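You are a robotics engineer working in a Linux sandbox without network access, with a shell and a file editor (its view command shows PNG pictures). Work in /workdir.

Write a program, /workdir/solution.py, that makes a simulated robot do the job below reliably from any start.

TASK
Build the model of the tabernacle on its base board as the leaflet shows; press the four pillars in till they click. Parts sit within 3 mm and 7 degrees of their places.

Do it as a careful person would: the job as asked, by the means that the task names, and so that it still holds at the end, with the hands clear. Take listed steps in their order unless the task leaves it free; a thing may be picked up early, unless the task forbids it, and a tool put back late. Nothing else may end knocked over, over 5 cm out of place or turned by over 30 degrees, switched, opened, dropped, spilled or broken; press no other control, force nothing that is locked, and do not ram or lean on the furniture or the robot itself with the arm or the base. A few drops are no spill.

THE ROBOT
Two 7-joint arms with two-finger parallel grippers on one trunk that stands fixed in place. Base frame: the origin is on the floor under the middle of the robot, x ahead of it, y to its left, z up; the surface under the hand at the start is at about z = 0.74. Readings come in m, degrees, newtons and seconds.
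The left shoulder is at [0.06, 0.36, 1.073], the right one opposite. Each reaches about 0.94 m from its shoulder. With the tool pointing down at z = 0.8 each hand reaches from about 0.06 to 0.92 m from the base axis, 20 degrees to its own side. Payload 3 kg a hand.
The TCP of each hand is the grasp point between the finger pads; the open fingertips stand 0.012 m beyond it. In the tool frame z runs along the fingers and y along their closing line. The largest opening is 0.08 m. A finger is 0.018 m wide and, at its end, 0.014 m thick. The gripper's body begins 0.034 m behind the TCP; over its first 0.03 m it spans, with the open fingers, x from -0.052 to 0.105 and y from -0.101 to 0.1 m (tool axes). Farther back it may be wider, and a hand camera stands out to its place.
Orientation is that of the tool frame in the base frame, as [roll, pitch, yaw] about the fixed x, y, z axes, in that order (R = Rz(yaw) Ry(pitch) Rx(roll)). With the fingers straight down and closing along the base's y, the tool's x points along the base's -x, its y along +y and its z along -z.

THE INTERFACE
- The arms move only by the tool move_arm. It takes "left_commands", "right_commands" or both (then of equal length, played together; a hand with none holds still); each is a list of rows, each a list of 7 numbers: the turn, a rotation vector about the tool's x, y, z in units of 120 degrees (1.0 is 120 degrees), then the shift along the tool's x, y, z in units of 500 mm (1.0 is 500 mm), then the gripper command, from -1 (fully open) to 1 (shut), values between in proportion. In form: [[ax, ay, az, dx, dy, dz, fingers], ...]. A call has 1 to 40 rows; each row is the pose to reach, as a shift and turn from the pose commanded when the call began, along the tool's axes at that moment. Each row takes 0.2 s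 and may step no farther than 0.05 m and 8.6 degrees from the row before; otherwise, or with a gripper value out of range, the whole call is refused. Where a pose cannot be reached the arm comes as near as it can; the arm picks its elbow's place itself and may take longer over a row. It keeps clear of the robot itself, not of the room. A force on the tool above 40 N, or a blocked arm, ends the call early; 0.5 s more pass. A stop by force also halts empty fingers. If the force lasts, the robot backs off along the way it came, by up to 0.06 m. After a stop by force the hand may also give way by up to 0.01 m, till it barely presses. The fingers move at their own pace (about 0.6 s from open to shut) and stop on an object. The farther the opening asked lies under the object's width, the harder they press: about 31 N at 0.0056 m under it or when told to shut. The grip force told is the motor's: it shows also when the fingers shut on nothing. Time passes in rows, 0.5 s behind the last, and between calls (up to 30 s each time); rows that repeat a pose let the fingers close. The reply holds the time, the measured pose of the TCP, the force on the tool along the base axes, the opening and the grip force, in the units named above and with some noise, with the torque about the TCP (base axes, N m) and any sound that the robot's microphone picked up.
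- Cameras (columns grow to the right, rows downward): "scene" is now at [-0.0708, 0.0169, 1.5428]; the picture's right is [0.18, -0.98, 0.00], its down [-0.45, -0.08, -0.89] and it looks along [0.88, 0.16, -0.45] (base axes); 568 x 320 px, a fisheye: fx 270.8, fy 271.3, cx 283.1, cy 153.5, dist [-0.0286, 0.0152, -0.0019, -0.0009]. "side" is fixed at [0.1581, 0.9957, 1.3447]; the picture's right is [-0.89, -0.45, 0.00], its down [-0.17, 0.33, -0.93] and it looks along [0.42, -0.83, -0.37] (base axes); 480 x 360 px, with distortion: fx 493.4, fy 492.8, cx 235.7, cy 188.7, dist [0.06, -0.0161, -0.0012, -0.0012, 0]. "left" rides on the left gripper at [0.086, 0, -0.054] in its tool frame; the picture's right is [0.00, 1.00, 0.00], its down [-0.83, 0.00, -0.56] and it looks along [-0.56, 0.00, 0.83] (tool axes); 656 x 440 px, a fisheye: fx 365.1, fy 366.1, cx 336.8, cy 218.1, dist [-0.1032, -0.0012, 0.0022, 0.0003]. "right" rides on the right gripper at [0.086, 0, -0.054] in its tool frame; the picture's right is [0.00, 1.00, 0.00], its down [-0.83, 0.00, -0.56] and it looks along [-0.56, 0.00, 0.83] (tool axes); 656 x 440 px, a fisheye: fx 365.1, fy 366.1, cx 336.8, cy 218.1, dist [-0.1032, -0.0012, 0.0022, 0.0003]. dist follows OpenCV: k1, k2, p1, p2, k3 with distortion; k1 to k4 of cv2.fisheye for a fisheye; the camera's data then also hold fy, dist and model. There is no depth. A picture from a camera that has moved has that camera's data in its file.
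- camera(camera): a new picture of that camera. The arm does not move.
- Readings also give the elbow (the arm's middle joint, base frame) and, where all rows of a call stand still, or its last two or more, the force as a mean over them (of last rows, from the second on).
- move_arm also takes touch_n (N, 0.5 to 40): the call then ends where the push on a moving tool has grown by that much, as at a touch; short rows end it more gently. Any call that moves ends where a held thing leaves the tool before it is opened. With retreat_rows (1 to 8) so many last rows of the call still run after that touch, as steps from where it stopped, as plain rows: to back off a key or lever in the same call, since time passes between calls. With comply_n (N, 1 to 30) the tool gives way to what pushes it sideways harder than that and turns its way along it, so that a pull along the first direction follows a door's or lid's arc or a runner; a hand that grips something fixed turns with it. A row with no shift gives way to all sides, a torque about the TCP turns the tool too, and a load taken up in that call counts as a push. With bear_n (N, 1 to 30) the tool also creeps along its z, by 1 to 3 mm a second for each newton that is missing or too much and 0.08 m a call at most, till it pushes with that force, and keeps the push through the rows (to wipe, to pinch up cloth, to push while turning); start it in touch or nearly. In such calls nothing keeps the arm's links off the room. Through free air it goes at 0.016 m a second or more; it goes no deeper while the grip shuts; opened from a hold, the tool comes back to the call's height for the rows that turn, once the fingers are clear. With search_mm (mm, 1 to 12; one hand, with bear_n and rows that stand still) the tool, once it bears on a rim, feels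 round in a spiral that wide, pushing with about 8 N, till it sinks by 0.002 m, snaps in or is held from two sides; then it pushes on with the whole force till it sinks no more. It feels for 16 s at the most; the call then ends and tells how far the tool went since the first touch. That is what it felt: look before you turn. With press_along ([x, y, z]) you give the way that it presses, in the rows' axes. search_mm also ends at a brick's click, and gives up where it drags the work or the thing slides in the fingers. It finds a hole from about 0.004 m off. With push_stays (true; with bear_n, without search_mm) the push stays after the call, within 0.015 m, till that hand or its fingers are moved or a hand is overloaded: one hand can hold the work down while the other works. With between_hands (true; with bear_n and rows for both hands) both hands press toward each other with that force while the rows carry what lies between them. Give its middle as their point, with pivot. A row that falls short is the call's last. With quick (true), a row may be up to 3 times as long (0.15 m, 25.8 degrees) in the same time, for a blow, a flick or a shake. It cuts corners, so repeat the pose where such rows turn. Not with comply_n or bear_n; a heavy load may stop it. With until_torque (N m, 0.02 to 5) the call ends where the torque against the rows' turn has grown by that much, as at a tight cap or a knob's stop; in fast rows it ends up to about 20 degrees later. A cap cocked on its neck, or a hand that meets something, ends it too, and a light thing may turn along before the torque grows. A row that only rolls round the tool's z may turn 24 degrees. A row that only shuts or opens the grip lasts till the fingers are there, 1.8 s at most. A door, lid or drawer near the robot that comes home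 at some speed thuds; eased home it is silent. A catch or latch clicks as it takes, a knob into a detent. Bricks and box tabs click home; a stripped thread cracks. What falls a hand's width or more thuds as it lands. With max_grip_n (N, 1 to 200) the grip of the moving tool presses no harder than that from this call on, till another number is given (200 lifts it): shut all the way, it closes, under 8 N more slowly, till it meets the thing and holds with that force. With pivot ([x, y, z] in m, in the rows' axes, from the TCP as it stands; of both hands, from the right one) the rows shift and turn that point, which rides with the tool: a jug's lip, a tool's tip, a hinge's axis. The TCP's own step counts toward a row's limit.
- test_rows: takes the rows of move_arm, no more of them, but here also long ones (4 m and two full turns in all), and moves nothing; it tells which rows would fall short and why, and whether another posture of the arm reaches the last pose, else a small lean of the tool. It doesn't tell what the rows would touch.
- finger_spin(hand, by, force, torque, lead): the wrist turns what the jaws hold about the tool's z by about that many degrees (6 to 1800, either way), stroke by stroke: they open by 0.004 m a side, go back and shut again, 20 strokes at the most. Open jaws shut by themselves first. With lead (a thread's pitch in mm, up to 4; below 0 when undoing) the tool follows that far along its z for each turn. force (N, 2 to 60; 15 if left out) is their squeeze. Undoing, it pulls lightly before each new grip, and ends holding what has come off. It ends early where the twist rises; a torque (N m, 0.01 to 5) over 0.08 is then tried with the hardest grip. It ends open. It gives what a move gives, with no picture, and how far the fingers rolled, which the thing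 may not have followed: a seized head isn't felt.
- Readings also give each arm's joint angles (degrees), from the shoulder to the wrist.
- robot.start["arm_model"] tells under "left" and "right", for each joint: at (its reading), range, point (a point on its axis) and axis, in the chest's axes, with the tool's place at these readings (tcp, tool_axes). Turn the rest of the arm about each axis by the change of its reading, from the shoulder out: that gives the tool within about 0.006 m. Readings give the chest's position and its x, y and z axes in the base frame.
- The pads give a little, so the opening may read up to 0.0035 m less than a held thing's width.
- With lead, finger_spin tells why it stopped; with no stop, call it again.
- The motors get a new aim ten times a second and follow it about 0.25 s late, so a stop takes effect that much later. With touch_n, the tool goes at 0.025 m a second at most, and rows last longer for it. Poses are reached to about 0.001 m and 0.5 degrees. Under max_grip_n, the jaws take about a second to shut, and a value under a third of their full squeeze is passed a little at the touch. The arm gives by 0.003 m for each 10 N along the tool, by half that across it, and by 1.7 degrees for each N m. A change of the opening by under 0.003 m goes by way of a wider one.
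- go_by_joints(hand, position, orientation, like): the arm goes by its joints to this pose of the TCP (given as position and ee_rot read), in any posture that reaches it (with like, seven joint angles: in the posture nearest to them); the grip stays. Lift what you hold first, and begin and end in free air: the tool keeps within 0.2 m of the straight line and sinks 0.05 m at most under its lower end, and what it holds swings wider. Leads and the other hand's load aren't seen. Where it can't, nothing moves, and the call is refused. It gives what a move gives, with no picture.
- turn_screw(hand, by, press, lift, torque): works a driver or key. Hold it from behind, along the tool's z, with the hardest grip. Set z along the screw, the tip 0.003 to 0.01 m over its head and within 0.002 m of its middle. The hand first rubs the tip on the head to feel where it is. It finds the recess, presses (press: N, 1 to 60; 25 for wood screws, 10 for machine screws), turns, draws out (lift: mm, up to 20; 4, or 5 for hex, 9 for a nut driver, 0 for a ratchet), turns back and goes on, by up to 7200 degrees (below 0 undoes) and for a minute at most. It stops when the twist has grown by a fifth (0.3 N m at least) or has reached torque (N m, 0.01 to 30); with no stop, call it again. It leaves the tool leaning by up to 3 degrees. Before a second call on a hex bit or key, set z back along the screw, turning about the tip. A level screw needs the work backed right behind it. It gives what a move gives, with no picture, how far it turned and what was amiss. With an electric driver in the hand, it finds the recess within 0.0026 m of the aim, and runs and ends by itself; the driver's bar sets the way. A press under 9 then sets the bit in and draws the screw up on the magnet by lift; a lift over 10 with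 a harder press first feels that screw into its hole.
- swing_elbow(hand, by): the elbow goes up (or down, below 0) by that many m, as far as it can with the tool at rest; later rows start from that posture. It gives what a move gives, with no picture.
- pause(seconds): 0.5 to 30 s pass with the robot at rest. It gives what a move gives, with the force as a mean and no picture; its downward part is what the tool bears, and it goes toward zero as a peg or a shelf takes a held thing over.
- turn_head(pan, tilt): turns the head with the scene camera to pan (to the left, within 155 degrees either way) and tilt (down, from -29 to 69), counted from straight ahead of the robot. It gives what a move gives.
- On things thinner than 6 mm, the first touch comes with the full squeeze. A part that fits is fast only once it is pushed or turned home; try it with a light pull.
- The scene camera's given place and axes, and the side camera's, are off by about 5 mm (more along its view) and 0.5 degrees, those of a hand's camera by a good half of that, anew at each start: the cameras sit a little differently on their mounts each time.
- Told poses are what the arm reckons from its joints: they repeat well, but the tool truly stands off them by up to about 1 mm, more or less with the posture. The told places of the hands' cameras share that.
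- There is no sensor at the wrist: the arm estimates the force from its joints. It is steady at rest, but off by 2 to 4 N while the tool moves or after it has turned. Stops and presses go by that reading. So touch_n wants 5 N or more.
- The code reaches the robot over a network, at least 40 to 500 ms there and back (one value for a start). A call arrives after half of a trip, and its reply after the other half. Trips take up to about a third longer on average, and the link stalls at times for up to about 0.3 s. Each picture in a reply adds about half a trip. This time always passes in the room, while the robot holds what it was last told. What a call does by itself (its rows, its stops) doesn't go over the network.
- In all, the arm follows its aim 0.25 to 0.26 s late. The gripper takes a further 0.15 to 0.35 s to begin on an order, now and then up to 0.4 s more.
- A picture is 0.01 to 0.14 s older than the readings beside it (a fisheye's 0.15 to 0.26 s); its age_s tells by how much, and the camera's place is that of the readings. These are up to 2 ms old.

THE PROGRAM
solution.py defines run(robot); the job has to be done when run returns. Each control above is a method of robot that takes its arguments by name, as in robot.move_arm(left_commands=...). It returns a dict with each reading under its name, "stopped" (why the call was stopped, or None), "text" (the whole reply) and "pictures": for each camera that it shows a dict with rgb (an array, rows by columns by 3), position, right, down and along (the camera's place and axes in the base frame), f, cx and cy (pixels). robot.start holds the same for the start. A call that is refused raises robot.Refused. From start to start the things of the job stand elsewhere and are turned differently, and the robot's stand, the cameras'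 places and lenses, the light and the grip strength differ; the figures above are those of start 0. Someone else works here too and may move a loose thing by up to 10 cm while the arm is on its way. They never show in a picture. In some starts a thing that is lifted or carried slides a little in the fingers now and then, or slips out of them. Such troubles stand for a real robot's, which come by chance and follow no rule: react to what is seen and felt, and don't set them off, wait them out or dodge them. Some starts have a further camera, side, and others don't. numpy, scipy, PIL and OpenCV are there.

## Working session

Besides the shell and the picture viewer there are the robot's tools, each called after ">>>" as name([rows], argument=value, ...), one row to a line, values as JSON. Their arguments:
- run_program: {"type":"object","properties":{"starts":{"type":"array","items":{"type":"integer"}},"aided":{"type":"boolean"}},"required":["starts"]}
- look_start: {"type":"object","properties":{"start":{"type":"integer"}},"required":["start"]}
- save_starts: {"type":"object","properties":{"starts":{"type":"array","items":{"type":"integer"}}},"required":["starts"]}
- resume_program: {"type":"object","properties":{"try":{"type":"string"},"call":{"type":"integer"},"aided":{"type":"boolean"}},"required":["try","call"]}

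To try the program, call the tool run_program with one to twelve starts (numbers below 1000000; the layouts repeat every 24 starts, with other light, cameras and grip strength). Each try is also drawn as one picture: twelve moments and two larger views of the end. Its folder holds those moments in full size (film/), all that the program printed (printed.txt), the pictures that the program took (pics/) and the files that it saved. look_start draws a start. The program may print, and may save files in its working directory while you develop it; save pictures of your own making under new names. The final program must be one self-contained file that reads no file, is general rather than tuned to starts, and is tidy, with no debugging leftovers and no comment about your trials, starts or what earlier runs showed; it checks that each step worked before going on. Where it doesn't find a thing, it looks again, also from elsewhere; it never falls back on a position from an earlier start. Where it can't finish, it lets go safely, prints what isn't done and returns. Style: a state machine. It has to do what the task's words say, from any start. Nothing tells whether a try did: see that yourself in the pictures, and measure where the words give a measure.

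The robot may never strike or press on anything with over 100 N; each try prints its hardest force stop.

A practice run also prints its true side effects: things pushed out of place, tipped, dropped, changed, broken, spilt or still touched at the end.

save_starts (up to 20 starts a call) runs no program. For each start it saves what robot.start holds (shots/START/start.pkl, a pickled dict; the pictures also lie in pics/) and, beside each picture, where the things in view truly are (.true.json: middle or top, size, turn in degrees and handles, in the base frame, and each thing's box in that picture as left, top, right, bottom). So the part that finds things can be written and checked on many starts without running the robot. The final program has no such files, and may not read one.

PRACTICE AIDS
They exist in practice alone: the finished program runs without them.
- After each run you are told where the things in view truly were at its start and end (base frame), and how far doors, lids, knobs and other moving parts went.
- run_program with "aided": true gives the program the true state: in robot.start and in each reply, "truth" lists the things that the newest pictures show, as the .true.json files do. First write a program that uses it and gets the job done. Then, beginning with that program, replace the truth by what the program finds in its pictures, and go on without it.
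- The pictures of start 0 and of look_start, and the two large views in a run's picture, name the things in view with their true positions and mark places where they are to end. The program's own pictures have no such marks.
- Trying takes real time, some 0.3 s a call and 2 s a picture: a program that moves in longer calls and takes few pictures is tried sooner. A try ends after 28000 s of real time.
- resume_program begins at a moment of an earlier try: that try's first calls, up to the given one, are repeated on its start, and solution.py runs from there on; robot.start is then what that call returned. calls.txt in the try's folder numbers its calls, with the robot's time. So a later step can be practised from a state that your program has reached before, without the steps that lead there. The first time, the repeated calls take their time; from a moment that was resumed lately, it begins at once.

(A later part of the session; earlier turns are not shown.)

```bash
cd /workdir; cat src/g_planner.py
```

```text
# ---------------------------------------------------------------- choosing grips and ways

RELEASE = 8 * MM


@functools.lru_cache(maxsize=None)
def grips_of(kind, rough):
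    """The tool's poses in a kind's frame whose pads hold it and that otherwise keep off it, with their widths and their costs.

    Rough grips take it from any side and also askew. They do for fetching it out of a corner, not for fitting it in.
    """
    grips = [(spot_on(*point, direction - 90), width * MM, 0.0) for point, direction, width in kind.grips]
    for direction, (roll, z) in itertools.product(range(0, 180, 10), kind.rough if rough else ()):
        centre = spot_on(0, 0, z, direction - 90) @ turn('x', roll)
        near = [solid.corners for solid in kind.shape.solids if -6 < solid.corners[:, 2].max() / MM - z]
        width = np.ptp(apply(inverse(centre), np.concatenate(near))[:, 1])
        grips.append((centre, np.ceil(width / (2 * MM)) * 2 * MM, 4.0 + abs(roll) / 6))
    rows = []
    for centre, width, cost in grips:
        orbit = np.array([centre @ turn('y', tilt) @ DOWN @ turn('z', flip) @ shift(z=-PAD_POINT)
                          for tilt in np.arange(0, 360, 5) for flip in (0, 180)])
        free = HAND.clearance(orbit, kind.boxes) > 3 * MM
        free &= finger_boxes(width + RELEASE).clearance(orbit, kind.boxes) > 0.3 * MM
        for pose in orbit[free]:
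            x, y, z = apply(inverse(pose), kind.shape.points).T
            proud = np.abs(y[(np.abs(x) < 10 * MM) & (z > -8 * MM) & (z < FINGERTIP + 1.2 * MM)]) - width / 2
            if not np.any((proud > 0.8 * MM) & (proud < RELEASE)):
                rows.append((pose, width, cost))
    return tuple(np.array(column) for column in zip(*rows))


def crowding(clearance, least, ample):
    """A cost that grows as a clearance (in m) falls from ample to least (in mm), and is endless below that."""
    return np.where(clearance < least * MM, np.inf, ((ample - clearance / MM) / (ample - least)).clip(0) ** 2)


def hand_cost(tools, gaps, obstacles):
    """How cramped the hand is at each pose, with the fingers at each gap."""
    rows = np.c_[tools.reshape(-1, 16), gaps].round(5)
    _, first, back = np.unique(rows, axis=0, return_index=True, return_inverse=True)
    tools, gaps = tools[first], gaps[first]
    cost = 3 * crowding(HAND.clearance(tools, obstacles), 3, 16)
    for gap in np.unique(gaps[np.isfinite(cost)]):
        some = np.isfinite(cost) & (gaps == gap)
        cost[some] += 1.5 * crowding(finger_boxes(gap).clearance(tools[some], obstacles), 0.4, 6)
    return cost[back.ravel()]


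def entry_cost(tools, widths, obstacles):
    """How cramped the hand is round a thing at each pose with the best opening of the fingers, and that opening."""
    costs, best = np.full(len(tools), np.inf), np.zeros(len(tools))
    for spare, extra in ((22, 0), (14, 0.3), (8, 1), (5, 1.6), (2.6, 2.4)):
        some, openings = np.flatnonzero(costs > extra), np.minimum(widths + spare * MM, WIDEST)
        cost = hand_cost(tools[some], openings[some], obstacles) + extra if len(some) else costs[some]
        better = cost < costs[some]
        costs[some[better]], best[some[better]] = cost[better], openings[some[better]]
    return costs, best


def reach_cost(arm, tools):
    """How awkward each pose is for the arm."""
    slant = np.degrees(np.arccos(np.clip(-tools[..., 2, 2], -1, 1)))
    wound = (np.abs(arm.kinematics.roll(tools)) - 135).clip(0)
    return (2 * crowding(0.719 - arm.kinematics.stretch(tools), 9, 50) + np.where(slant > 80, np.inf, (slant / 30) ** 2)
            + (wound / 25) ** 2)


class Goal:
    """Where a thing is to go: a spot so deep in a host or else on the table, and the seat that it fills there, if any."""

    def __init__(self, spot, host=None, depth=0.0, seat=None):
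        self.spot, self.host, self.depth, self.seat = spot, host, depth, seat

    @property
    def pose(self):
        return self.host.pose @ self.spot if self.host else self.spot


class Move:
    """How an arm brings a thing to a goal: the tool's pose in the thing's frame, the width there and the opening before.

    If the move slides, the thing stays in its stand and serves as a handle to slide that stand over the table.
    """

    def __init__(self, arm, thing, goal, grip, width, opening, cost):
        self.arm, self.thing, self.goal, self.grip, self.width, self.opening = arm, thing, goal, grip, width, opening
        self.cost, self.slides, self.way = cost, False, (goal.pose - thing.pose)[:3, 3]


def cheapest(moves):
    return min(filter(None, moves), key=lambda move: move.cost, default=None)


def plan_move(arms, thing, goals, obstacles, later_obstacles=None, rough=False):
    """The best way for one of the arms to bring the thing from where it is to one of the goals, or None."""
    later_obstacles = later_obstacles or obstacles
    grips, widths, extras = grips_of(thing.kind, rough)
    extras = extras + sum(3.0 * (np.abs(grips - grip).max((1, 2)) < 0.2) for grip in thing.failed_grips)
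    if thing.fallen:
        picks = thing.pose @ grips
        lowest = picks[:, 2] @ (0, 0, FINGERTIP, 1) - 9 * MM * np.abs(picks[:, 2, 0]) - (widths / 2 + 0.018) * np.abs(picks[:, 2, 1])
        picks[:, 2, 3] += (apply(thing.pose, thing.kind.shape.corners)[:, 2].min() + 1.8 * MM - lowest).clip(0, 5.5 * MM)
        grips = inverse(thing.pose) @ picks
    picks, places = thing.pose @ grips, np.array([goal.pose for goal in goals])[:, None] @ grips
    if thing.kind in PUSHED:
        extras = np.where((picks - thing.pose)[:, :3, 3] @ (goals[0].pose - thing.pose)[:3, 3] > 0, np.inf, extras)
    costs = np.array([reach_cost(arm, picks) + reach_cost(arm, places) for arm in arms]) + extras
    some = np.isfinite(costs).any((0, 1))
    if not some.any():
        return None
    entries, openings = np.full((2, len(grips)), np.inf)
    entries[some], openings[some] = entry_cost(picks[some], widths[some], obstacles)
    costs += entries
    some = np.isfinite(costs).any(0)
    if not some.any():
        return None
    costs[:, some] += hand_cost(places[some], np.broadcast_to(widths + RELEASE, some.shape)[some], later_obstacles)
    costs += [0.3 * ((arm.kinematics.roll(picks) - arm.kinematics.roll(places)) / 180) ** 2 for arm in arms]
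    known = {}

    def reachable(arm, tool, boxes):
        key = (arm, tool.round(4).tobytes())
        if key not in known:
            known[key] = arm.kinematics.posture(tool, boxes) is not None
        return known[key]

    for index in np.argsort(costs, axis=None):
        side, goal, grip = np.unravel_index(index, costs.shape)
        if np.isinf(costs.flat[index]) or len(known) > 60:
            return None
        if reachable(arms[side], places[goal, grip], later_obstacles) and reachable(arms[side], picks[grip], obstacles):
            return Move(arms[side], thing, goals[goal], grips[grip], widths[grip], openings[grip], costs.flat[index])
    return None


class Planner:
    """Chooses the next move toward filling a seat: the part's own, or one that first brings it near or makes room."""

    EASY, EXTRA, HOPELESS = 4.5, 2.5, 40.0

    def __init__(self, scene, arms):
        self.scene, self.arms = scene, arms

    def plan(self, thing, goals, rough=False):
        return plan_move(self.arms, thing, goals, self.scene.obstacles(self.scene.riders(thing)), rough=rough)

    def fingertip_over(self, point):
        """The arm and the tool's pose that best have the end of one shut finger at the point."""
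        tools = np.array([upright(*point, yaw) @ turn('y', tilt) @ DOWN @ shift(0, 7 * MM, -FINGERTIP)
                          for yaw in range(0, 360, 15) for tilt in (0, -7, 7, -14, 14)])
        obstacles = self.scene.obstacles()
        costs = [reach_cost(arm, tools) + 3 * crowding(HAND.clearance(tools, obstacles), 3, 16) for arm in self.arms]
        for index in np.argsort(costs, axis=None)[:min(30, np.isfinite(costs).sum())]:
            arm, tool = self.arms[index // len(tools)], tools[index % len(tools)]
            if arm.kinematics.posture(tool, obstacles) is not None:
                return arm, tool
        return None, None

    def draw_near(self, kind):
        """The first move for sliding the board or the rack toward the robot, if that gains much."""
        stand = self.scene.one(kind)
        poses = [pose for pose in self.berths(stand, 0.05) if stand.pose[0, 3] - pose[0, 3] > 0.015]
        return next(filter(None, (self.slide(stand, pose) for pose in poses)), None)

    def push_home(self):
        """The first move for pushing back the leaflet, once no part waits beside it, or the rack, once the model is built."""
        scene = self.scene
        waiting = [thing.pose[:2, 3] for thing in scene.present() if thing.kind not in LOADS and not thing.seat]
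        for kind, along in ((LEAFLET, (0, 1, 0)), (RACK, (1, 0, 0))):
            stand = scene.one(kind)
            way = apply(inverse(stand.pose), stand.home[:3, 3]) * along
            if np.linalg.norm(way) > 0.02 and not (self.beside_leaflet(waiting, way[1]) if kind is LEAFLET else waiting):
                move = self.slide(stand, stand.pose @ shift(*way))
                if move:
                    return move
        return None

    def beside_leaflet(self, places, side):
        """Whether one of the places is beside the leaflet, to its left or, with a side below zero, to its right."""
        foot = self.scene.one(LEAFLET).pose[:2, 3]
        return any(x > foot[0] - 0.06 and (y - foot[1]) * side > 0 for x, y in places)

    def next_move(self, seat):
        cost, move = self.difficulty(seat)
        if cost > self.EASY + self.EXTRA:
            for thing, pose, first in self.rearrangements(seat):
                if first.cost < cost:
                    with self.scene.supposing(thing, pose):
                        after = self.difficulty(seat)[0] + first.cost
                    cost, move = (after, first) if after < cost else (cost, move)
        return move

    def difficulty(self, seat):
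        """What it costs to fill the seat as things stand, and the first move for it; without one, how far from possible it is."""
        host = self.scene.one(seat.host)
        goals = [Goal(spot, host, seat.depth, seat) for spot in seat.kind.alike(seat.spot)]
        parts = [thing for thing in self.scene.present() if thing.kind is seat.kind and not thing.seat]
        move = cheapest(self.plan(thing, goals) for thing in parts)
        if not move or move.cost > self.EASY:
            move = cheapest([move] + [self.detour(thing, goals) for thing in parts if thing.kind in FURNITURE or thing.fallen])
        if move:
            return move.cost, move
        taken = cheapest(self.plan(thing, [Goal(thing.pose)], True) for thing in parts)
        with self.scene.supposing(parts[0], goals[0].pose):
            put = self.plan(parts[0], goals[:1])
        return self.HOPELESS + sum(end.cost if end else self.HOPELESS for end in (taken, put)), None

    def free_spots(self, thing, lane=None):
        """A few roomy places on the table's front where the thing can stand for a while."""
        scene = self.scene
        others = sum((other.boxes for other in scene.present([thing])), lane or Boxes.of([]))
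        grid = np.mgrid[scene.low[0] + 0.04:scene.low[0] + 0.3:0.015, scene.low[1] + 0.12:scene.high[1] - 0.04:0.015].reshape(2, -1).T
        low, high = (others.distance(np.c_[grid, np.full(len(grid), scene.top + z)]) for z in (0.008, 0.08))
        score = 3 * low.clip(0, 0.06) + high.clip(0, 0.12) - 0.25 * np.linalg.norm(grid - (scene.low[0] + 0.06, 0), axis=1)
        score[low < thing.kind.shape.radius + 0.008] = -np.inf
        spots = []
        while len(spots) < 3 and np.isfinite(score.max()):
            spots.append(grid[score.argmax()])
            score[np.linalg.norm(grid - spots[-1], axis=1) < 0.07] = -np.inf
        return spots

    def resting_places(self, thing, lane=None):
        """For each place where the thing can stand for a while, in its stand if it has one, the goals that turn it there."""
        if thing.kind not in FURNITURE:
            return self.stand_places(thing)
        yaws = yaw_of(self.scene.one(BOARD).pose) + np.arange(0, 360, max(45, 180 / thing.kind.turns))
        return [[Goal(upright(*spot, self.scene.top, yaw)) for yaw in yaws] for spot in self.free_spots(thing, lane)]

    def stand_places(self, thing):
        scene, kind = self.scene, thing.kind
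        if kind in FURNITURE:
            return []
        stand, depth = (scene.one(HOLDER), 17.5 * MM) if kind is PILLAR else (scene.one(RACK), 8 * MM)
        taken = [other.pose for other in scene.riders(stand) if other is not thing and other is not stand]
        return [[Goal(turned, stand, depth) for turned in kind.alike(spot)] for load, spot in LOADS[stand.kind]
                if (load in WALLS) == (kind in WALLS) and all(apart(stand.pose @ spot, pose)[0] > 0.015 for pose in taken)]

    def refuge(self, move):
        """The goal where the thing in the hand is best put away as it is held, or None."""
        goals, obstacles = sum(self.resting_places(move.thing), []), self.scene.obstacles()
        if not goals:
            return None
        tools = np.array([goal.pose @ move.grip for goal in goals])
        costs = reach_cost(move.arm, tools) + hand_cost(tools, np.full(len(tools), move.width + RELEASE), obstacles)
        return next((goals[index] for index in np.argsort(costs)[:np.isfinite(costs).sum()]
                     if move.arm.kinematics.posture(tools[index], obstacles) is not None), None)

    def detour(self, thing, goals):
        """A move that sets the thing down where it can be gripped anew, at the cost of both moves."""
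        moves = []
        for place in self.resting_places(thing):
            first = self.plan(thing, place, True)
            if first:
                with self.scene.supposing(thing, first.goal.pose):
                    second = self.plan(thing, goals)
                if second:
                    first.cost += second.cost + self.EXTRA * (1 + thing.detours)
                    moves.append(first)
        return cheapest(moves)

    def rearrangements(self, seat):
        """Changes that may make room, each as a thing, its new pose and the first move toward that."""
        scene = self.scene
        parts = [thing.pose[:2, 3] for thing in scene.present() if thing.kind is seat.kind and not thing.seat]
        for thing in scene.present():
            if thing.kind in FURNITURE and not thing.host and 0 < min(np.linalg.norm(thing.pose[:2, 3] - parts, axis=1)) < 0.13:
                move = self.clear_away(thing)
                if move:
                    yield thing, move.goal.pose, move
        for stand in map(scene.one, LOADS):
            for pose in self.berths(stand, 0.01):
                if stand.kind is not LEAFLET or self.beside_leaflet(parts, (stand.pose - pose)[1, 3]):
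                    move = self.slide(stand, pose)
                    if move:
                        yield stand, pose, move

    def clear_away(self, thing, lane=None):
        move = cheapest(self.plan(thing, place, True) for place in self.resting_places(thing, lane))
        if move:
            move.cost = 0.3 * move.cost + self.EXTRA * (1 + thing.detours)
        return move

    def berths(self, stand, rim):
        """Poses to which a stand may slide; the panels stay as far as the rim from the table's front.

        The board and the holder stay near their homes. The rack and the leaflet are pushed back later.
        """
        place = stand.pose[:3, 3]
        if stand.kind is RACK:
            foremost = min([thing.pose[0, 3] for thing in self.scene.riders(stand)[1:]] + [place[0] + 0.01])
            most = (foremost - self.scene.low[0] - rim) / stand.pose[0, 0]
            ways = np.r_[np.arange(-most, -0.015, 0.04), np.arange(0.06, self.scene.low[0] + 0.37 - place[0], 0.06)]
            aims = [stand.pose @ shift(way) for way in ways]
        elif stand.kind is LEAFLET:
            aims = [stand.pose @ shift(y=side * way) for side in SIGNS for way in (0.045, 0.08, 0.12)]
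        elif stand.kind is BOARD:
            aims = [shift(*stand.home[:2, 3] + (-0.042, 0) - place[:2]) @ stand.pose]
        else:
            ways = [apply(turn('z', yaw), unit((thing.pose[:3, 3] - place) * (1, 1, 0)))
                    for thing in self.scene.riders(stand) if thing is not stand for yaw in (-15, 15)]
            aims = [shift(*0.042 * way) @ stand.pose for way in ways]
            aims = [aim for aim in aims if apart(aim, stand.home)[0] < 0.044]
        fixed = [thing for thing in self.scene.present(self.scene.riders(stand)) if thing.host or thing.kind not in FURNITURE]
        poses = []
        for aim in aims:
            lane = self.lane(stand, aim)
            room = [boxes.clearance(np.eye(4), sum((thing.boxes for thing in fixed), Boxes.of([])))[0] for boxes in lane]
            clear = np.cumprod((np.array(room) > min(0.004, room[0] - 0.5 * MM))).sum() - 1
            pose = shift(*(aim[:3, 3] - place) * clear / (len(lane) - 1)) @ stand.pose
            if self.scene.inside(pose[:3, 3], 0.035) and all(apart(pose, other)[0] > 0.012 for other in poses + [stand.pose]):
                poses.append(pose)
        return poses

    def lane(self, stand, pose):
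        """The boxes of a stand and its load at each step of a straight slide to the pose."""
        boxes, way = sum((thing.boxes for thing in self.scene.riders(stand)), Boxes.of([])), pose[:3, 3] - stand.pose[:3, 3]
        return [boxes.at(shift(*part * way)) for part in np.linspace(0, 1, 15)]

    def slide(self, stand, pose):
        """The first move for sliding a stand to the pose: the slide itself, or taking a small part out of its lane."""
        scene, way = self.scene, pose[:3, 3] - stand.pose[:3, 3]
        lane = sum(self.lane(stand, pose)[1:], Boxes.of([]))
        loose = [thing for thing in scene.present() if thing.kind in FURNITURE and not thing.host]
        clearing = [self.clear_away(thing, lane) for thing in loose if thing.boxes.clearance(np.eye(4), lane)[0] < 0.004]
        if not all(clearing):
            return None
        gone, moves = [move.thing for move in clearing], []
        for handle in self.handles(stand, way):
            with scene.supposing(stand, pose):
                goal, later = Goal(handle.pose), scene.obstacles([handle] + gone)
            move = plan_move(self.arms, handle, [goal], scene.obstacles([handle] + gone), later)
            if move:
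                tools = [shift(*part * way) @ handle.pose @ move.grip for part in np.linspace(0, 1, 12)]
                hand = HAND + finger_boxes(move.opening)
                if hand.clearance(tools, scene.obstacles(scene.riders(stand) + gone)).min() > 2 * MM:
                    move.slides, move.cost = True, 0.3 * move.cost + self.EXTRA + 3 * np.linalg.norm(way)
                    moves.append(move)
        if not moves:
            return None
        first = clearing[0] if clearing else cheapest(moves)
        first.cost = cheapest(moves).cost + sum(move.cost for move in clearing)
        return first

    def handles(self, stand, way):
        """By what a stand can be slid this way without turning much."""
        loads = [thing for thing in self.scene.riders(stand) if thing is not stand]
        if stand.kind is HOLDER:
            return [thing for thing in loads if unit((thing.pose - stand.pose)[:2, 3]) @ unit(way[:2]) > 0.9]
        if stand.kind is RACK and loads:
            return sorted(loads, key=lambda thing: thing.pose[0, 3])[:2]
        return [stand]


def plan_way(arm, target, obstacles, load=None):
    """The lowest clear way to the target, as the poses and postures between which the joints turn evenly, or None.

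    The load is the boxes of what the hand holds, in the tool's frame. Near its ends the way may be as narrow as they are.
    """
    kinematics, hand = arm.kinematics, HAND + finger_boxes(max(arm.gap, arm.opening))
    hand = hand + load if load else hand
    end = kinematics.posture(target, obstacles, arm.joints)
    if end is None:
        return None
    ends = np.array([arm.pose, target])
    room = hand.clearance(ends, obstacles) - 1.5 * MM

    def stop_near(pose, joints):
        found = kinematics.solve(pose, joints[None], any_roll=True)
        return (kinematics.forward(found)[0][0], found[0]) if len(found) else None

    def connect(a, b, splits=2):
        """The stops after a that lead to b; a stretch that strays from the straight line is split."""
        joints = a[1] + np.linspace(0, 1, 7 + 2 * int(np.abs(b[1] - a[1]).max() / 0.08))[:, None] * (b[1] - a[1])
        tools = kinematics.forward(joints)[0]
        strays = tools[:, :3, 3] - np.linspace(tools[0, :3, 3], tools[-1, :3, 3], len(tools))
        if np.linalg.norm(strays, axis=1).max() > 0.05 or np.abs(strays[:, 2]).max() > 0.02:
            half = len(tools) // 2
            middle = splits and stop_near(shift(*-strays[half]) @ tools[half], joints[half])
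            first = middle and connect(a, middle, splits - 1)
            second = first and connect(middle, b, splits - 1)
            return first + second if second else None
        needed = (room + 0.08 * np.linalg.norm(tools[:, None, :2, 3] - ends[:, :2, 3], axis=2)).min(1).clip(None, 0.012)
        clear = np.all(hand.clearance(tools, obstacles) > needed) and kinematics.clearance(joints, obstacles).min() > 0.008
        return [b] if clear else None

    for rise, inset in sorted(itertools.product((0, 0.025, 0.05, 0.08, 0.12, 0.17, 0.23), (0, 0.06, 0.14)), key=sum):
        height, branches = ends[:, 2, 3].min() + rise, [[(arm.pose, arm.joints)], [(target, end)]]
        for branch in branches:
            pose = branch[0][0]
            raised = shift(z=max(0, height - pose[2, 3])) @ pose
            for via in (raised, shift(*inset * unit(np.array([0.5, -0.15, pose[2, 3]]) - pose[:3, 3])) @ raised):
                if branch[-1] and apart(via, branch[-1][0])[0] > 5 * MM:
                    branch.append(stop_near(via, branch[-1][1]))
        stops, way = branches[0] + branches[1][::-1], []
        for a, b in zip(stops, stops[1:]):
            stretch = a and b and connect(a, b)
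            if not stretch:
                break
            way += stretch
        else:
            return way
    return None
```

```bash
cd /workdir; cat src/b_kit.py; cat dev/build.py; cat dev/lg.py; cat dev/pics.py
```

```text
# ---------------------------------------------------------------- the kit

SIGNS = (-1, 1)
CORNERS = tuple(itertools.product(SIGNS, SIGNS))
BOARD_TOP, RECESS_FLOOR, SLOT_TOP, BAR, PIN_TIP = 19, 15, 30, 64, 91.5
SOCKETS = [(u, 46 * v) for u in (-82, 58) for v in SIGNS]
SLOTS = [(-126, 46 * v, 55.7, 12.6) for v in SIGNS] + [(-12, 46 * v, 107.7, 12.6) for v in SIGNS] + [(-164, 0, 12.6, 75.4)]
RACK_PITCH, RACK_FLOOR = 35, 5


class Kind:
    """A sort of thing.

    It has a look (solids), boxes that enclose it (x, y, long, wide, z0, z1), grips (the point between the pads, the
    direction of the closing line, the width there) and the number of ways it can be turned about z and be the same.
    """

    def __init__(self, name, solids, boxes, grips=(), rough=(), turns=2, spacing=1.2, least=1):
        self.name, self.shape, self.grips, self.turns = name, Shape(solids, spacing * MM, least), grips, turns
        self.boxes, self.rough = Boxes.of(boxes), rough
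        self.round = turns > 4
        self.height = self.shape.high[2]

    def alike(self, pose):
        """The poses in which it is the same as in this one."""
        return [pose @ turn('z', yaw) for yaw in np.arange(0, 360, 360 / self.turns)]

    def yaws(self, step):
        """Turns about z that differ in how they look."""
        return np.arange(0, 360 / self.turns, step)


@functools.lru_cache(maxsize=None)
def rests_of(kind):
    """The poses in which a kind can stand or lie on the floor z = 0, but for a turn about z."""
    shape, rests = kind.shape, []
    corners = shape.corners - np.average(shape.centres, 0, [ConvexHull(solid.corners).volume for solid in shape.solids])
    for normal in sorted(ConvexHull(corners).equations[:, :3], key=lambda normal: normal[2]):
        azimuth = 0 if kind.round else np.degrees(np.arctan2(normal[1], normal[0]))
        pose = turn('y', np.degrees(np.arccos(np.clip(-normal[2], -1, 1)))) @ turn('z', -azimuth)
        level, *rocked = (-apply(turn(axis, angle) @ pose, corners)[:, 2].min()
                          for axis, angle in (('x', 0), ('x', -4), ('x', 4), ('y', -4), ('y', 4)))
        if min(rocked) > level - 0.05 * MM and all(same[2, :3] @ rest[2, :3] < 0.98 for rest in rests for same in kind.alike(pose)):
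            rests.append(shift(z=-apply(pose, shape.corners)[:, 2].min()) @ pose)
    return rests


def squarely(z, along_x, along_y):
    return [((0, 0, z), 0, along_x), ((0, 0, z), 90, along_y)]


def anywhere(z, width, step=15):
    return [((0, 0, z), direction, width) for direction in range(0, 180, step)]


def askew(z):
    return [(roll, z) for roll in (-20, -10, 0, 10, 20)]


def horns(offset, z0, z1, paint):
    return [s for a, b in CORNERS for s in lathe(a * offset, b * offset, [(1.7, z0), (0.5, z1)], paint, 10)]


def make_board():
    solids = block(0, 0, 364, 150, 3, BOARD_TOP, 'wood') + spot(97.4, 0, 10.2, BOARD_TOP, 'recess')
    for recess in ((-126, 0, 19.5, 31.5), (-52, 0, 15.3, 15.3), (4.2, 20, 30.2, 17.5), (4, -20, 23.3, 15.3),
                   (149.8, 0, 42.4, 42.4)):
        solids += patch(*recess, BOARD_TOP, 'recess')
    for u, v, long, wide in SLOTS:
        inner = np.array([long - 7, wide - 7])
        solids += block(u, v, long, wide, BOARD_TOP, SLOT_TOP - 1.5, 'hidden') + patch(u, v, *inner, SLOT_TOP - 1.5, 'hole')
        solids += fence(u, v, (long, wide), inner, inner + 3, SLOT_TOP - 1.5, SLOT_TOP, 'silver')
    for u, v in SOCKETS:
        solids += block(u, v, 17.8, 17.8, BOARD_TOP, SLOT_TOP - 0.5, 'recess') + patch(u, v, 17.8, 17.8, SLOT_TOP - 0.5, 'silver')
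    boxes = [(0, 0, 364, 150, 0, BOARD_TOP)] + [(*slot, 0, SLOT_TOP) for slot in SLOTS]
    boxes += [(u, v, 18, 18, 0, SLOT_TOP) for u, v in SOCKETS]
    grips = [((u, 46 * v, 28), 90, 12.6) for u in (-31, -12, 30) for v in SIGNS]
    return Kind('base board', solids, boxes, grips, turns=1, spacing=3)


def make_rack():
    """The rack is too wide to hold; its grip puts the open fingers before its front end, to push it."""
    gaps = [(k * RACK_PITCH, 5.7 if k < 2 else 3.9) for k in range(-3, 4)]
    stops = [-121] + [x + side * gap / 2 for x, gap in gaps for side in SIGNS] + [121]
    solids = block(0, 0, 242, 90, 0, RACK_FLOOR, 'grey')
    for a, b in zip(stops[::2], stops[1::2]):
        solids += block((a + b) / 2, 0, b - a, 90, RACK_FLOOR, 13, 'grey')
    for x, gap in gaps:
        solids += block(x, 0, gap, 89.9, RACK_FLOOR, 12.9, 'hole')
    return Kind('panel rack', solids, [(0, 0, 242, 90, 0, 13)], [((-134, 0, 11), 90, 36)], turns=1, spacing=4)


def make_holder():
    solids = block(0, 0, 76, 76, 0, 19.5, 'grey')
    for a, b in CORNERS:
        solids += spot(21 * a, 21 * b, 7.6, 19.5, 'hole')
    return Kind('pillar holder', solids, [(0, 0, 76, 76, 0, 19.5)], turns=4, spacing=3)


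def make_leaflet():
    """The leaflet leans back from its foot. Its grips put the fingers beside an edge, to push it."""
    lean = turn('y', 23.5)
    sheet = block(0.75, 0, 1.5, 422, 1, 350, 'paper') + block(0, 0, 0.2, 402, 12, 340, 'unknown')
    solids = [solid.at(lean) for solid in sheet] + block(96, 0, 188, 422, 0, 2, 'paper')
    grips = [((0.435 * z - 3, 241 * side, z), 90, 0) for side in SIGNS for z in (90, 150)]
    kind = Kind('leaflet', solids, [(110, 0, 110, 424, 0, 115), (96, 0, 188, 424, 0, 2)], grips, turns=1, spacing=4)
    kind.boxes += Boxes.of([(30, 0, 60, 424, 0, 355)]).at(lean)
    return kind


def make_altar():
    solids = block(0, 0, 40, 40, 0, 21.8, 'bronze') + fence(0, 0, (40, 40), (29.6, 29.6), (29.6, 29.6), 21.8, 29, 'bronze')
    boxes = [(0, 0, 40, 40, 0, 29)] + [(17.8 * a, 17.8 * b, 3.6, 3.6, 29, 34) for a, b in CORNERS]
    return Kind('bronze altar', solids + horns(17.8, 29, 33.5, 'bronze'), boxes, squarely(17, 40, 40), askew(22), turns=4)


def make_foot():
    solids = lathe(0, 0, [(9, 0), (9, 12.9), (6.6, 17), (7, 19.2), (2.9, 19.2), (2.9, 24.3), (1.9, 25.5)], 'bronze')
    return Kind('laver foot', solids, [(0, 0, 17, 17, 0, 19), (0, 0, 6, 6, 19, 26)], anywhere(12, 18), askew(13), turns=24)


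def make_lampstand():
    solids = block(0, 0, 22, 14, 0, 14, 'gold') + lathe(0, 0, [(3.5, 14), (1.6, 19), (1.6, 44.7)], 'gold', 12)
    for k in range(-3, 4):
        solids += lathe(6 * k, 0, [(2.1, 44.7), (2.1, 48.5)], 'gold', 12)
    for k in (1, 2, 3):
        arc = [(6 * k * np.cos(a), 0, 39 - 6 * k * np.sin(a)) for a in np.linspace(0, np.pi, 2 * k + 3)]
        path = [(6 * k, 0, 44.7)] + arc + [(-6 * k, 0, 44.7)]
        for a, b in zip(path, path[1:]):
            solids += rod(a, b, 1.4, 'gold')
    return Kind('lampstand', solids, [(0, 0, 22, 14, 0, 14), (0, 0, 40, 4.2, 14, 49)], [((0, 0, 36), 90, 4)], [(0, 40)])


def make_showbread():
    solids = block(0, 0, 28, 16, 0, 5.7, 'gold') + block(0, 0, 30, 18, 15.4, 22.2, 'gold')
    for a, b in CORNERS:
        solids += block(11.5 * a, 5.5 * b, 3.8, 3.8, 5.7, 15.4, 'gold')
    for a in SIGNS:
        solids += lathe(7 * a, 0, [(5.4, 22.2), (5.4, 30.3)], 'bread')
    boxes = [(0, 0, 30, 18, 0, 22.2), (0, 0, 25, 11, 22, 31)]
    return Kind('showbread table', solids, boxes, squarely(15, 30, 18) + [((0, 0, 22), 90, 18)], [(0, 21)])


def make_incense():
    solids = block(0, 0, 14, 14, 0, 26.6, 'gold') + block(0, 0, 16, 16, 26.6, 30.1, 'gold') + horns(6, 30.1, 34.5, 'gold')
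    return Kind('incense altar', solids, [(0, 0, 16, 16, 0, 35)], squarely(22, 16, 16), [(0, 26)], turns=4)


def make_ark():
    solids = block(0, 0, 18, 30, 0, 11.6, 'gold') + fence(0, 0, (18, 30), (13, 24.2), (13, 24.2), 11.6, 25, 'gold')
    for a in SIGNS:
        solids += rod((10.2 * a, -27, 8.1), (10.2 * a, 27, 8.1), 1.3, 'gold')
    boxes = [(0, 0, 18, 30, 0, 25)] + [(10.2 * a, 0, 2.6, 54, 6.8, 9.4) for a in SIGNS]
    return Kind('ark', solids, boxes, squarely(17, 18, 30) + [((0, 0, 20), 0, 18)], askew(21))


def make_grate():
    solids = block(0, 0, 28, 28, 0, 5.1, 'coal') + lathe(0, 0, [(8.1, 5.1), (8.1, 19.1), (0.6, 27.7)], 'flame')
    return Kind('fire grate', solids, [(0, 0, 28, 28, 0, 5.1), (0, 0, 15, 15, 5, 28)], anywhere(15, 16.2), askew(16), turns=4)


def make_basin():
    solids = lathe(0, 0, [(7.8, 0), (13.1, 4.2), (16.1, 8.7), (16.1, 16)], 'bronze', 32)
    solids += hoop(14.6, 16.1, 16, 17.6, 'bronze') + spot(0, 0, 14.6, 16, 'water')
    return Kind('laver basin', solids, [(0, 0, 32, 20, 0, 17.6), (0, 0, 20, 32, 0, 17.6)], anywhere(10, 32.2), askew(14), turns=24)


def make_lid():
    solids = block(0, 0, 10.7, 22.4, 0, 6.7, 'gold') + block(0, 0, 18, 30, 6.7, 9.7, 'gold')
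    for b in SIGNS:
        solids += lathe(0, 10.3 * b, [(3.7, 9.7), (2.5, 19.4), (1.8, 21), (1, 24)], 'gold', 12)
    for a, b in CORNERS:
        tip = [(x, y, 25.2 + (4.5 - b * y) / 4) for x, y, _ in rectangle(4.6 * a, 4.5 * b, 2.2, 6.9, 0)]
        solids.append(Solid(rectangle(4.6 * a, 9.4 * b, 2.2, 6.9, 9.7), tip, 'gold'))
    grips = [((0, 0, z), 0, 11.4) for z in (17, 19.5)]
    return Kind('ark lid', solids, [(0, 0, 18, 30, 0, 9.7), (0, 0, 11.4, 28, 9.7, 26)], grips, [(0, 10.5)])


def make_pillar():
    profile = [(2.6, 0), (3.9, 1.9), (3.9, 9.8), (6, 9.8), (6, 73), (7.4, 78), (7.4, 79.5), (2.6, 79.5), (2.6, 88), (0.9, 91.5)]
    boxes = [(0, 0, 12, 12, 0, 73), (0, 0, 14, 14, 73, 80), (0, 0, 5, 5, 80, 92)]
    return Kind('pillar', lathe(0, 0, profile, 'gold'), boxes, anywhere(64, 14), turns=24, spacing=1.5)


def make_wall(name, length):
    solids = block(0, 0, length - 8, 5, 0, 10, 'gold') + block(0, 0, length, 4.6, 10, 75.6, 'gold')
    return Kind(name, solids, [(0, 0, length, 4.5, 0, 76)], [((0, 0, z), 90, 4.5) for z in (56, 62)], spacing=2, least=10)


def make_curtain(name, paint):
    solids = block(0, 0, 70, 2.9, 0, 64, paint) + block(0, 0, 112, 14, 64, 70.5, paint)
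    for a in SIGNS:
        solids += spot(46 * a, 0, 3.2, 70.5, 'hole')
    return Kind(name, solids, [(0, 0, 70, 2.9, 0, 64), (0, 0, 112, 14, 64, 70.5)], [((0, 0, 63), 90, 14)], spacing=2, least=6)


BOARD, RACK, HOLDER, LEAFLET = make_board(), make_rack(), make_holder(), make_leaflet()
ALTAR, FOOT, LAMPSTAND, SHOWBREAD = make_altar(), make_foot(), make_lampstand(), make_showbread()
INCENSE, ARK, GRATE, BASIN, LID, PILLAR = make_incense(), make_ark(), make_grate(), make_basin(), make_lid(), make_pillar()
SHORT_WALL, LONG_WALL, END_WALL = make_wall('short wall', 56), make_wall('long wall', 108), make_wall('end wall', 76)
SCREEN, VEIL = make_curtain('red screen', 'red'), make_curtain('purple veil', 'purple')
FURNITURE = (ALTAR, FOOT, LAMPSTAND, SHOWBREAD, INCENSE, ARK, GRATE, BASIN, LID)
WALLS, CURTAINS = (SHORT_WALL, LONG_WALL, END_WALL), (SCREEN, VEIL)
PUSHED = (RACK, LEAFLET)
RACK_LOAD = (SHORT_WALL, LONG_WALL, END_WALL, SHORT_WALL, LONG_WALL, VEIL, SCREEN)


def spot_on(x, y, z, yaw=0):
    return upright(x * MM, y * MM, z * MM, yaw)


RACK_SPOTS = [spot_on(k * RACK_PITCH, 0, RACK_FLOOR, 90) for k in range(-3, 4)]
HOLDER_SPOTS = [spot_on(21 * a, 21 * b, 2) for a, b in CORNERS]


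class Seat:
    """A place for a part: the leaflet's step, what goes there, on which kind of host, where on it and how deep it goes in."""

    def __init__(self, step, kind, host, spot, depth):
        self.step, self.kind, self.host, self.spot, self.depth = step, kind, host, spot, depth * MM


def leaflet_seats():
    """The seats in the leaflet's order; within a step the far and the low parts come first."""
    recesses = ((ALTAR, 149.8, 0), (FOOT, 97.4, 0), (SHOWBREAD, 4.2, 20), (INCENSE, -52, 0), (ARK, -126, 0), (LAMPSTAND, 4, -20))
    seats = [Seat(2, kind, BOARD, spot_on(u, v, RECESS_FLOOR), 4) for kind, u, v in recesses]
    seats += [Seat(3, GRATE, ALTAR, spot_on(0, 0, 21.8), 7.2), Seat(3, BASIN, FOOT, spot_on(0, 0, 19.2), 6.3),
              Seat(3, LID, ARK, spot_on(0, 0, 18.3), 6.7)]
    seats += [Seat(4, PILLAR, BOARD, spot_on(u, v, 18.3), 11) for u, v in sorted(SOCKETS, key=lambda place: -place[1])]
    seats += [Seat(5, kind, BOARD, spot_on(u, v, 20, yaw), 10) for kind, u, v, yaw in (
        (SHORT_WALL, -126, 46, 0), (LONG_WALL, -12, 46, 0), (END_WALL, -164, 0, 90), (SHORT_WALL, -126, -46, 0),
        (LONG_WALL, -12, -46, 0))]
    return seats + [Seat(6, kind, BOARD, spot_on(u, 0, 33.8, 90), 12) for kind, u in ((SCREEN, 58), (VEIL, -82))]


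def loaded(kind, loads):
    """The shape of a kind with things at its spots."""
    solids = [solid.at(spot) for load, spot in loads for solid in load.shape.solids]
    return Shape(kind.shape.solids + solids, 1.0)


# ---------------------------------------------------------------- the hand

PAD_POINT, FINGERTIP, WIDEST = 7 * MM, 12 * MM, 80 * MM
CAMERA_AT, CAMERA_SLANT = np.array([86, 0, -54]) * MM, 34
DOWN = turn('y', 180)
HAND = Boxes.of([(0, 0, 48, 202, -50, -34), (0, 0, 64, 206, -150, -50), (-39, 0, 26, 36, -82, -42), (92, 0, 42, 44, -90, -44),
                 (60, 0, 60, 44, -110, -80), (0, 0, 92, 92, -290, -150)])
PAD_EDGES = np.array([point for side in SIGNS for k in np.linspace(-5, 5, 12)
                      for point in ((9, side * 49.35, 2 + k), (k, side * 49.4, -4.75))]) * MM
PAD_ALONG, PAD_OUTWARD = np.tile([(0, 0, 1), (1, 0, 0)], (24, 1)), np.sign(PAD_EDGES) * (0, 1, 0)


def finger_boxes(gap):
    return Boxes.of([(0, side * (gap / MM + inner + outer) / 2, wide, outer - inner, z0, z1) for side in SIGNS
                     for wide, inner, outer, z0, z1 in ((18, 0, 14.1, -8, 12), (19, 3, 20, -15, -8), (21, 6, 26.5, -34, -15))])


@functools.lru_cache(maxsize=None)
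def hand_shape(gap):
    """What the hand hides from its camera at an opening in mm."""
    solids = block(0, 0, 41, 208, -100, -34, 'hidden')
    for side in SIGNS:
        rings = [rectangle(0, side * (gap / 2 + (inner + outer) / 2), wide, outer - inner, z) for z, wide, inner, outer in (
            (12.5, 18.5, -0.3, 15), (-8, 18.5, -0.3, 17), (-8.5, 18.5, 4, 17), (-22, 22, 8, 27.5), (-34, 22, 8, 27.5))]
        solids += [Solid(a, b, 'hidden') for a, b in zip(rings, rings[1:])]
    return Shape(solids, 1.0)
# build.py [dev [run call [experiment.py]]]
import sys,glob,pickle,base64
src=''.join(open(f).read() for f in sorted(glob.glob('/workdir/src/*.py')))
if len(sys.argv)>1:
    res=None
    if len(sys.argv)>3:
        d=pickle.load(open('/workdir/runs/'+sys.argv[2]+'/dump.pkl','rb'))['ckpt']; c=max(k for k in d if k<=int(sys.argv[3]))
        res=(c,base64.b64encode(pickle.dumps(d[c])).decode()); print('resume at call',c)
    src+='\nRESUME=%r\n'%(res,)+open('/workdir/dev/wrap.py').read()
    if len(sys.argv)>4: src+='\n'+open(sys.argv[4]).read()+'\nBuilder.run=experiment\n'
open('/workdir/solution.py','w').write(src); compile(src,'s','exec')
# lg.py run [from_call] [to_call] [mode]: compact log. mode s = summary, f = full
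import sys,glob,re
f=('/workdir/runs/'+sys.argv[1])+'/log.txt'
a=int(sys.argv[2]) if len(sys.argv)>2 else 0; b=int(sys.argv[3]) if len(sys.argv)>3 else 10**9; mode=sys.argv[4] if len(sys.argv)>4 else 's'
call=0; out=''
def sq(l): return re.sub(r'\s+',' ',l).replace('[ ','[').replace(' ]',']').replace('-0. ','0 ').replace('0. ','0 ').replace('-0.]','0]').replace('0.]','0]').strip()
for l in open(f):
    l=l.rstrip(); m=re.match(r'([A-Z_]+) call (\d+)',l)
    if m: call=int(m.group(2))
    if not a<=call<=b: continue
    if 'changed by as much' in l and 'heard' not in l: continue
    l=re.sub(r'stopped: stopped in row.*?(heard|$)',lambda m:('touch ' if 'changed by' in m.group(0) else m.group(0)[9:90]+' ')+m.group(1),l)
    if mode=='f':
        if m: out+='\n'+m.group(1)+' %d'%call
        elif l.startswith('   pic'): out+=' |p'+l.split()[1]
        else: out+=' '+sq(l).replace('fit ','').replace('base board','B')+';'
    else:
        if '=>' in l: w=sq(l); out+='\n%d '%call+re.sub(r' open.*','',w[3:])
        elif 'feel' in l: out+=' '+sq(l)[8:].split(' F')[0]
        elif 'SETBACK' in l or 'REFUSED' in l or 'Error' in l: out+=' !!'+sq(l)
        elif 'heard' in l or 'stopped' in l: out+=' <'+sq(l).replace('move_arm ','').replace('stopped: ','')+'>'
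        elif m and m.group(1) in('SEARCH','RECOVER','INSPECT'): out+=' '+m.group(1)+str(call)
print(out)
# pics.py run "indices" [cols] [scale] [o] : montage of dumped shots; o = overlay the model as known AFTER that shot
import sys; sys.path.insert(0,'dev')
from lib import *
run=sys.argv[1]; D=load_dump(run); idx=list(eval(sys.argv[2]+',')); idx=[i for x in idx for i in (x if hasattr(x,'__iter__') else [x])]
cols=int(sys.argv[3]) if len(sys.argv)>3 else 3; sc_=float(sys.argv[4]) if len(sys.argv)>4 else 1; ims=[]
for i in idx:
    if i>=len(D['shots']): break
    v=shot_view(run,i); s=D['shots'][i]; outs=[];poses=[]
    if len(sys.argv)>5:
        st=s['state'] if sys.argv[5]=='b' else (D['shots'][i+1]['state'] if i+1<len(D['shots']) else D['end']); sc=scene_of(st); B=[t.body for t in sc.present() if t.kind is not LEAFLET]
        if st['held'] is not None: B.append(Body(sc.things[st['move']['thing']].kind.shape,v.tool@st['held']))
        for b in B: outs.append(Outline(v,b,[x for x in B if x is not b]+[v.hand,sc.table]).search(b.pose,2)); poses.append(b.pose)
    im=np.ascontiguousarray(draw(v,outs,poses,sc_)); cv2.putText(im,'%d %s c%d'%(i,s['tag'],s['call']),(5,18),0,0.6,(0,255,255),2); ims.append(im)
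cv2.imwrite('v/m.png',tile(ims,cols))
```

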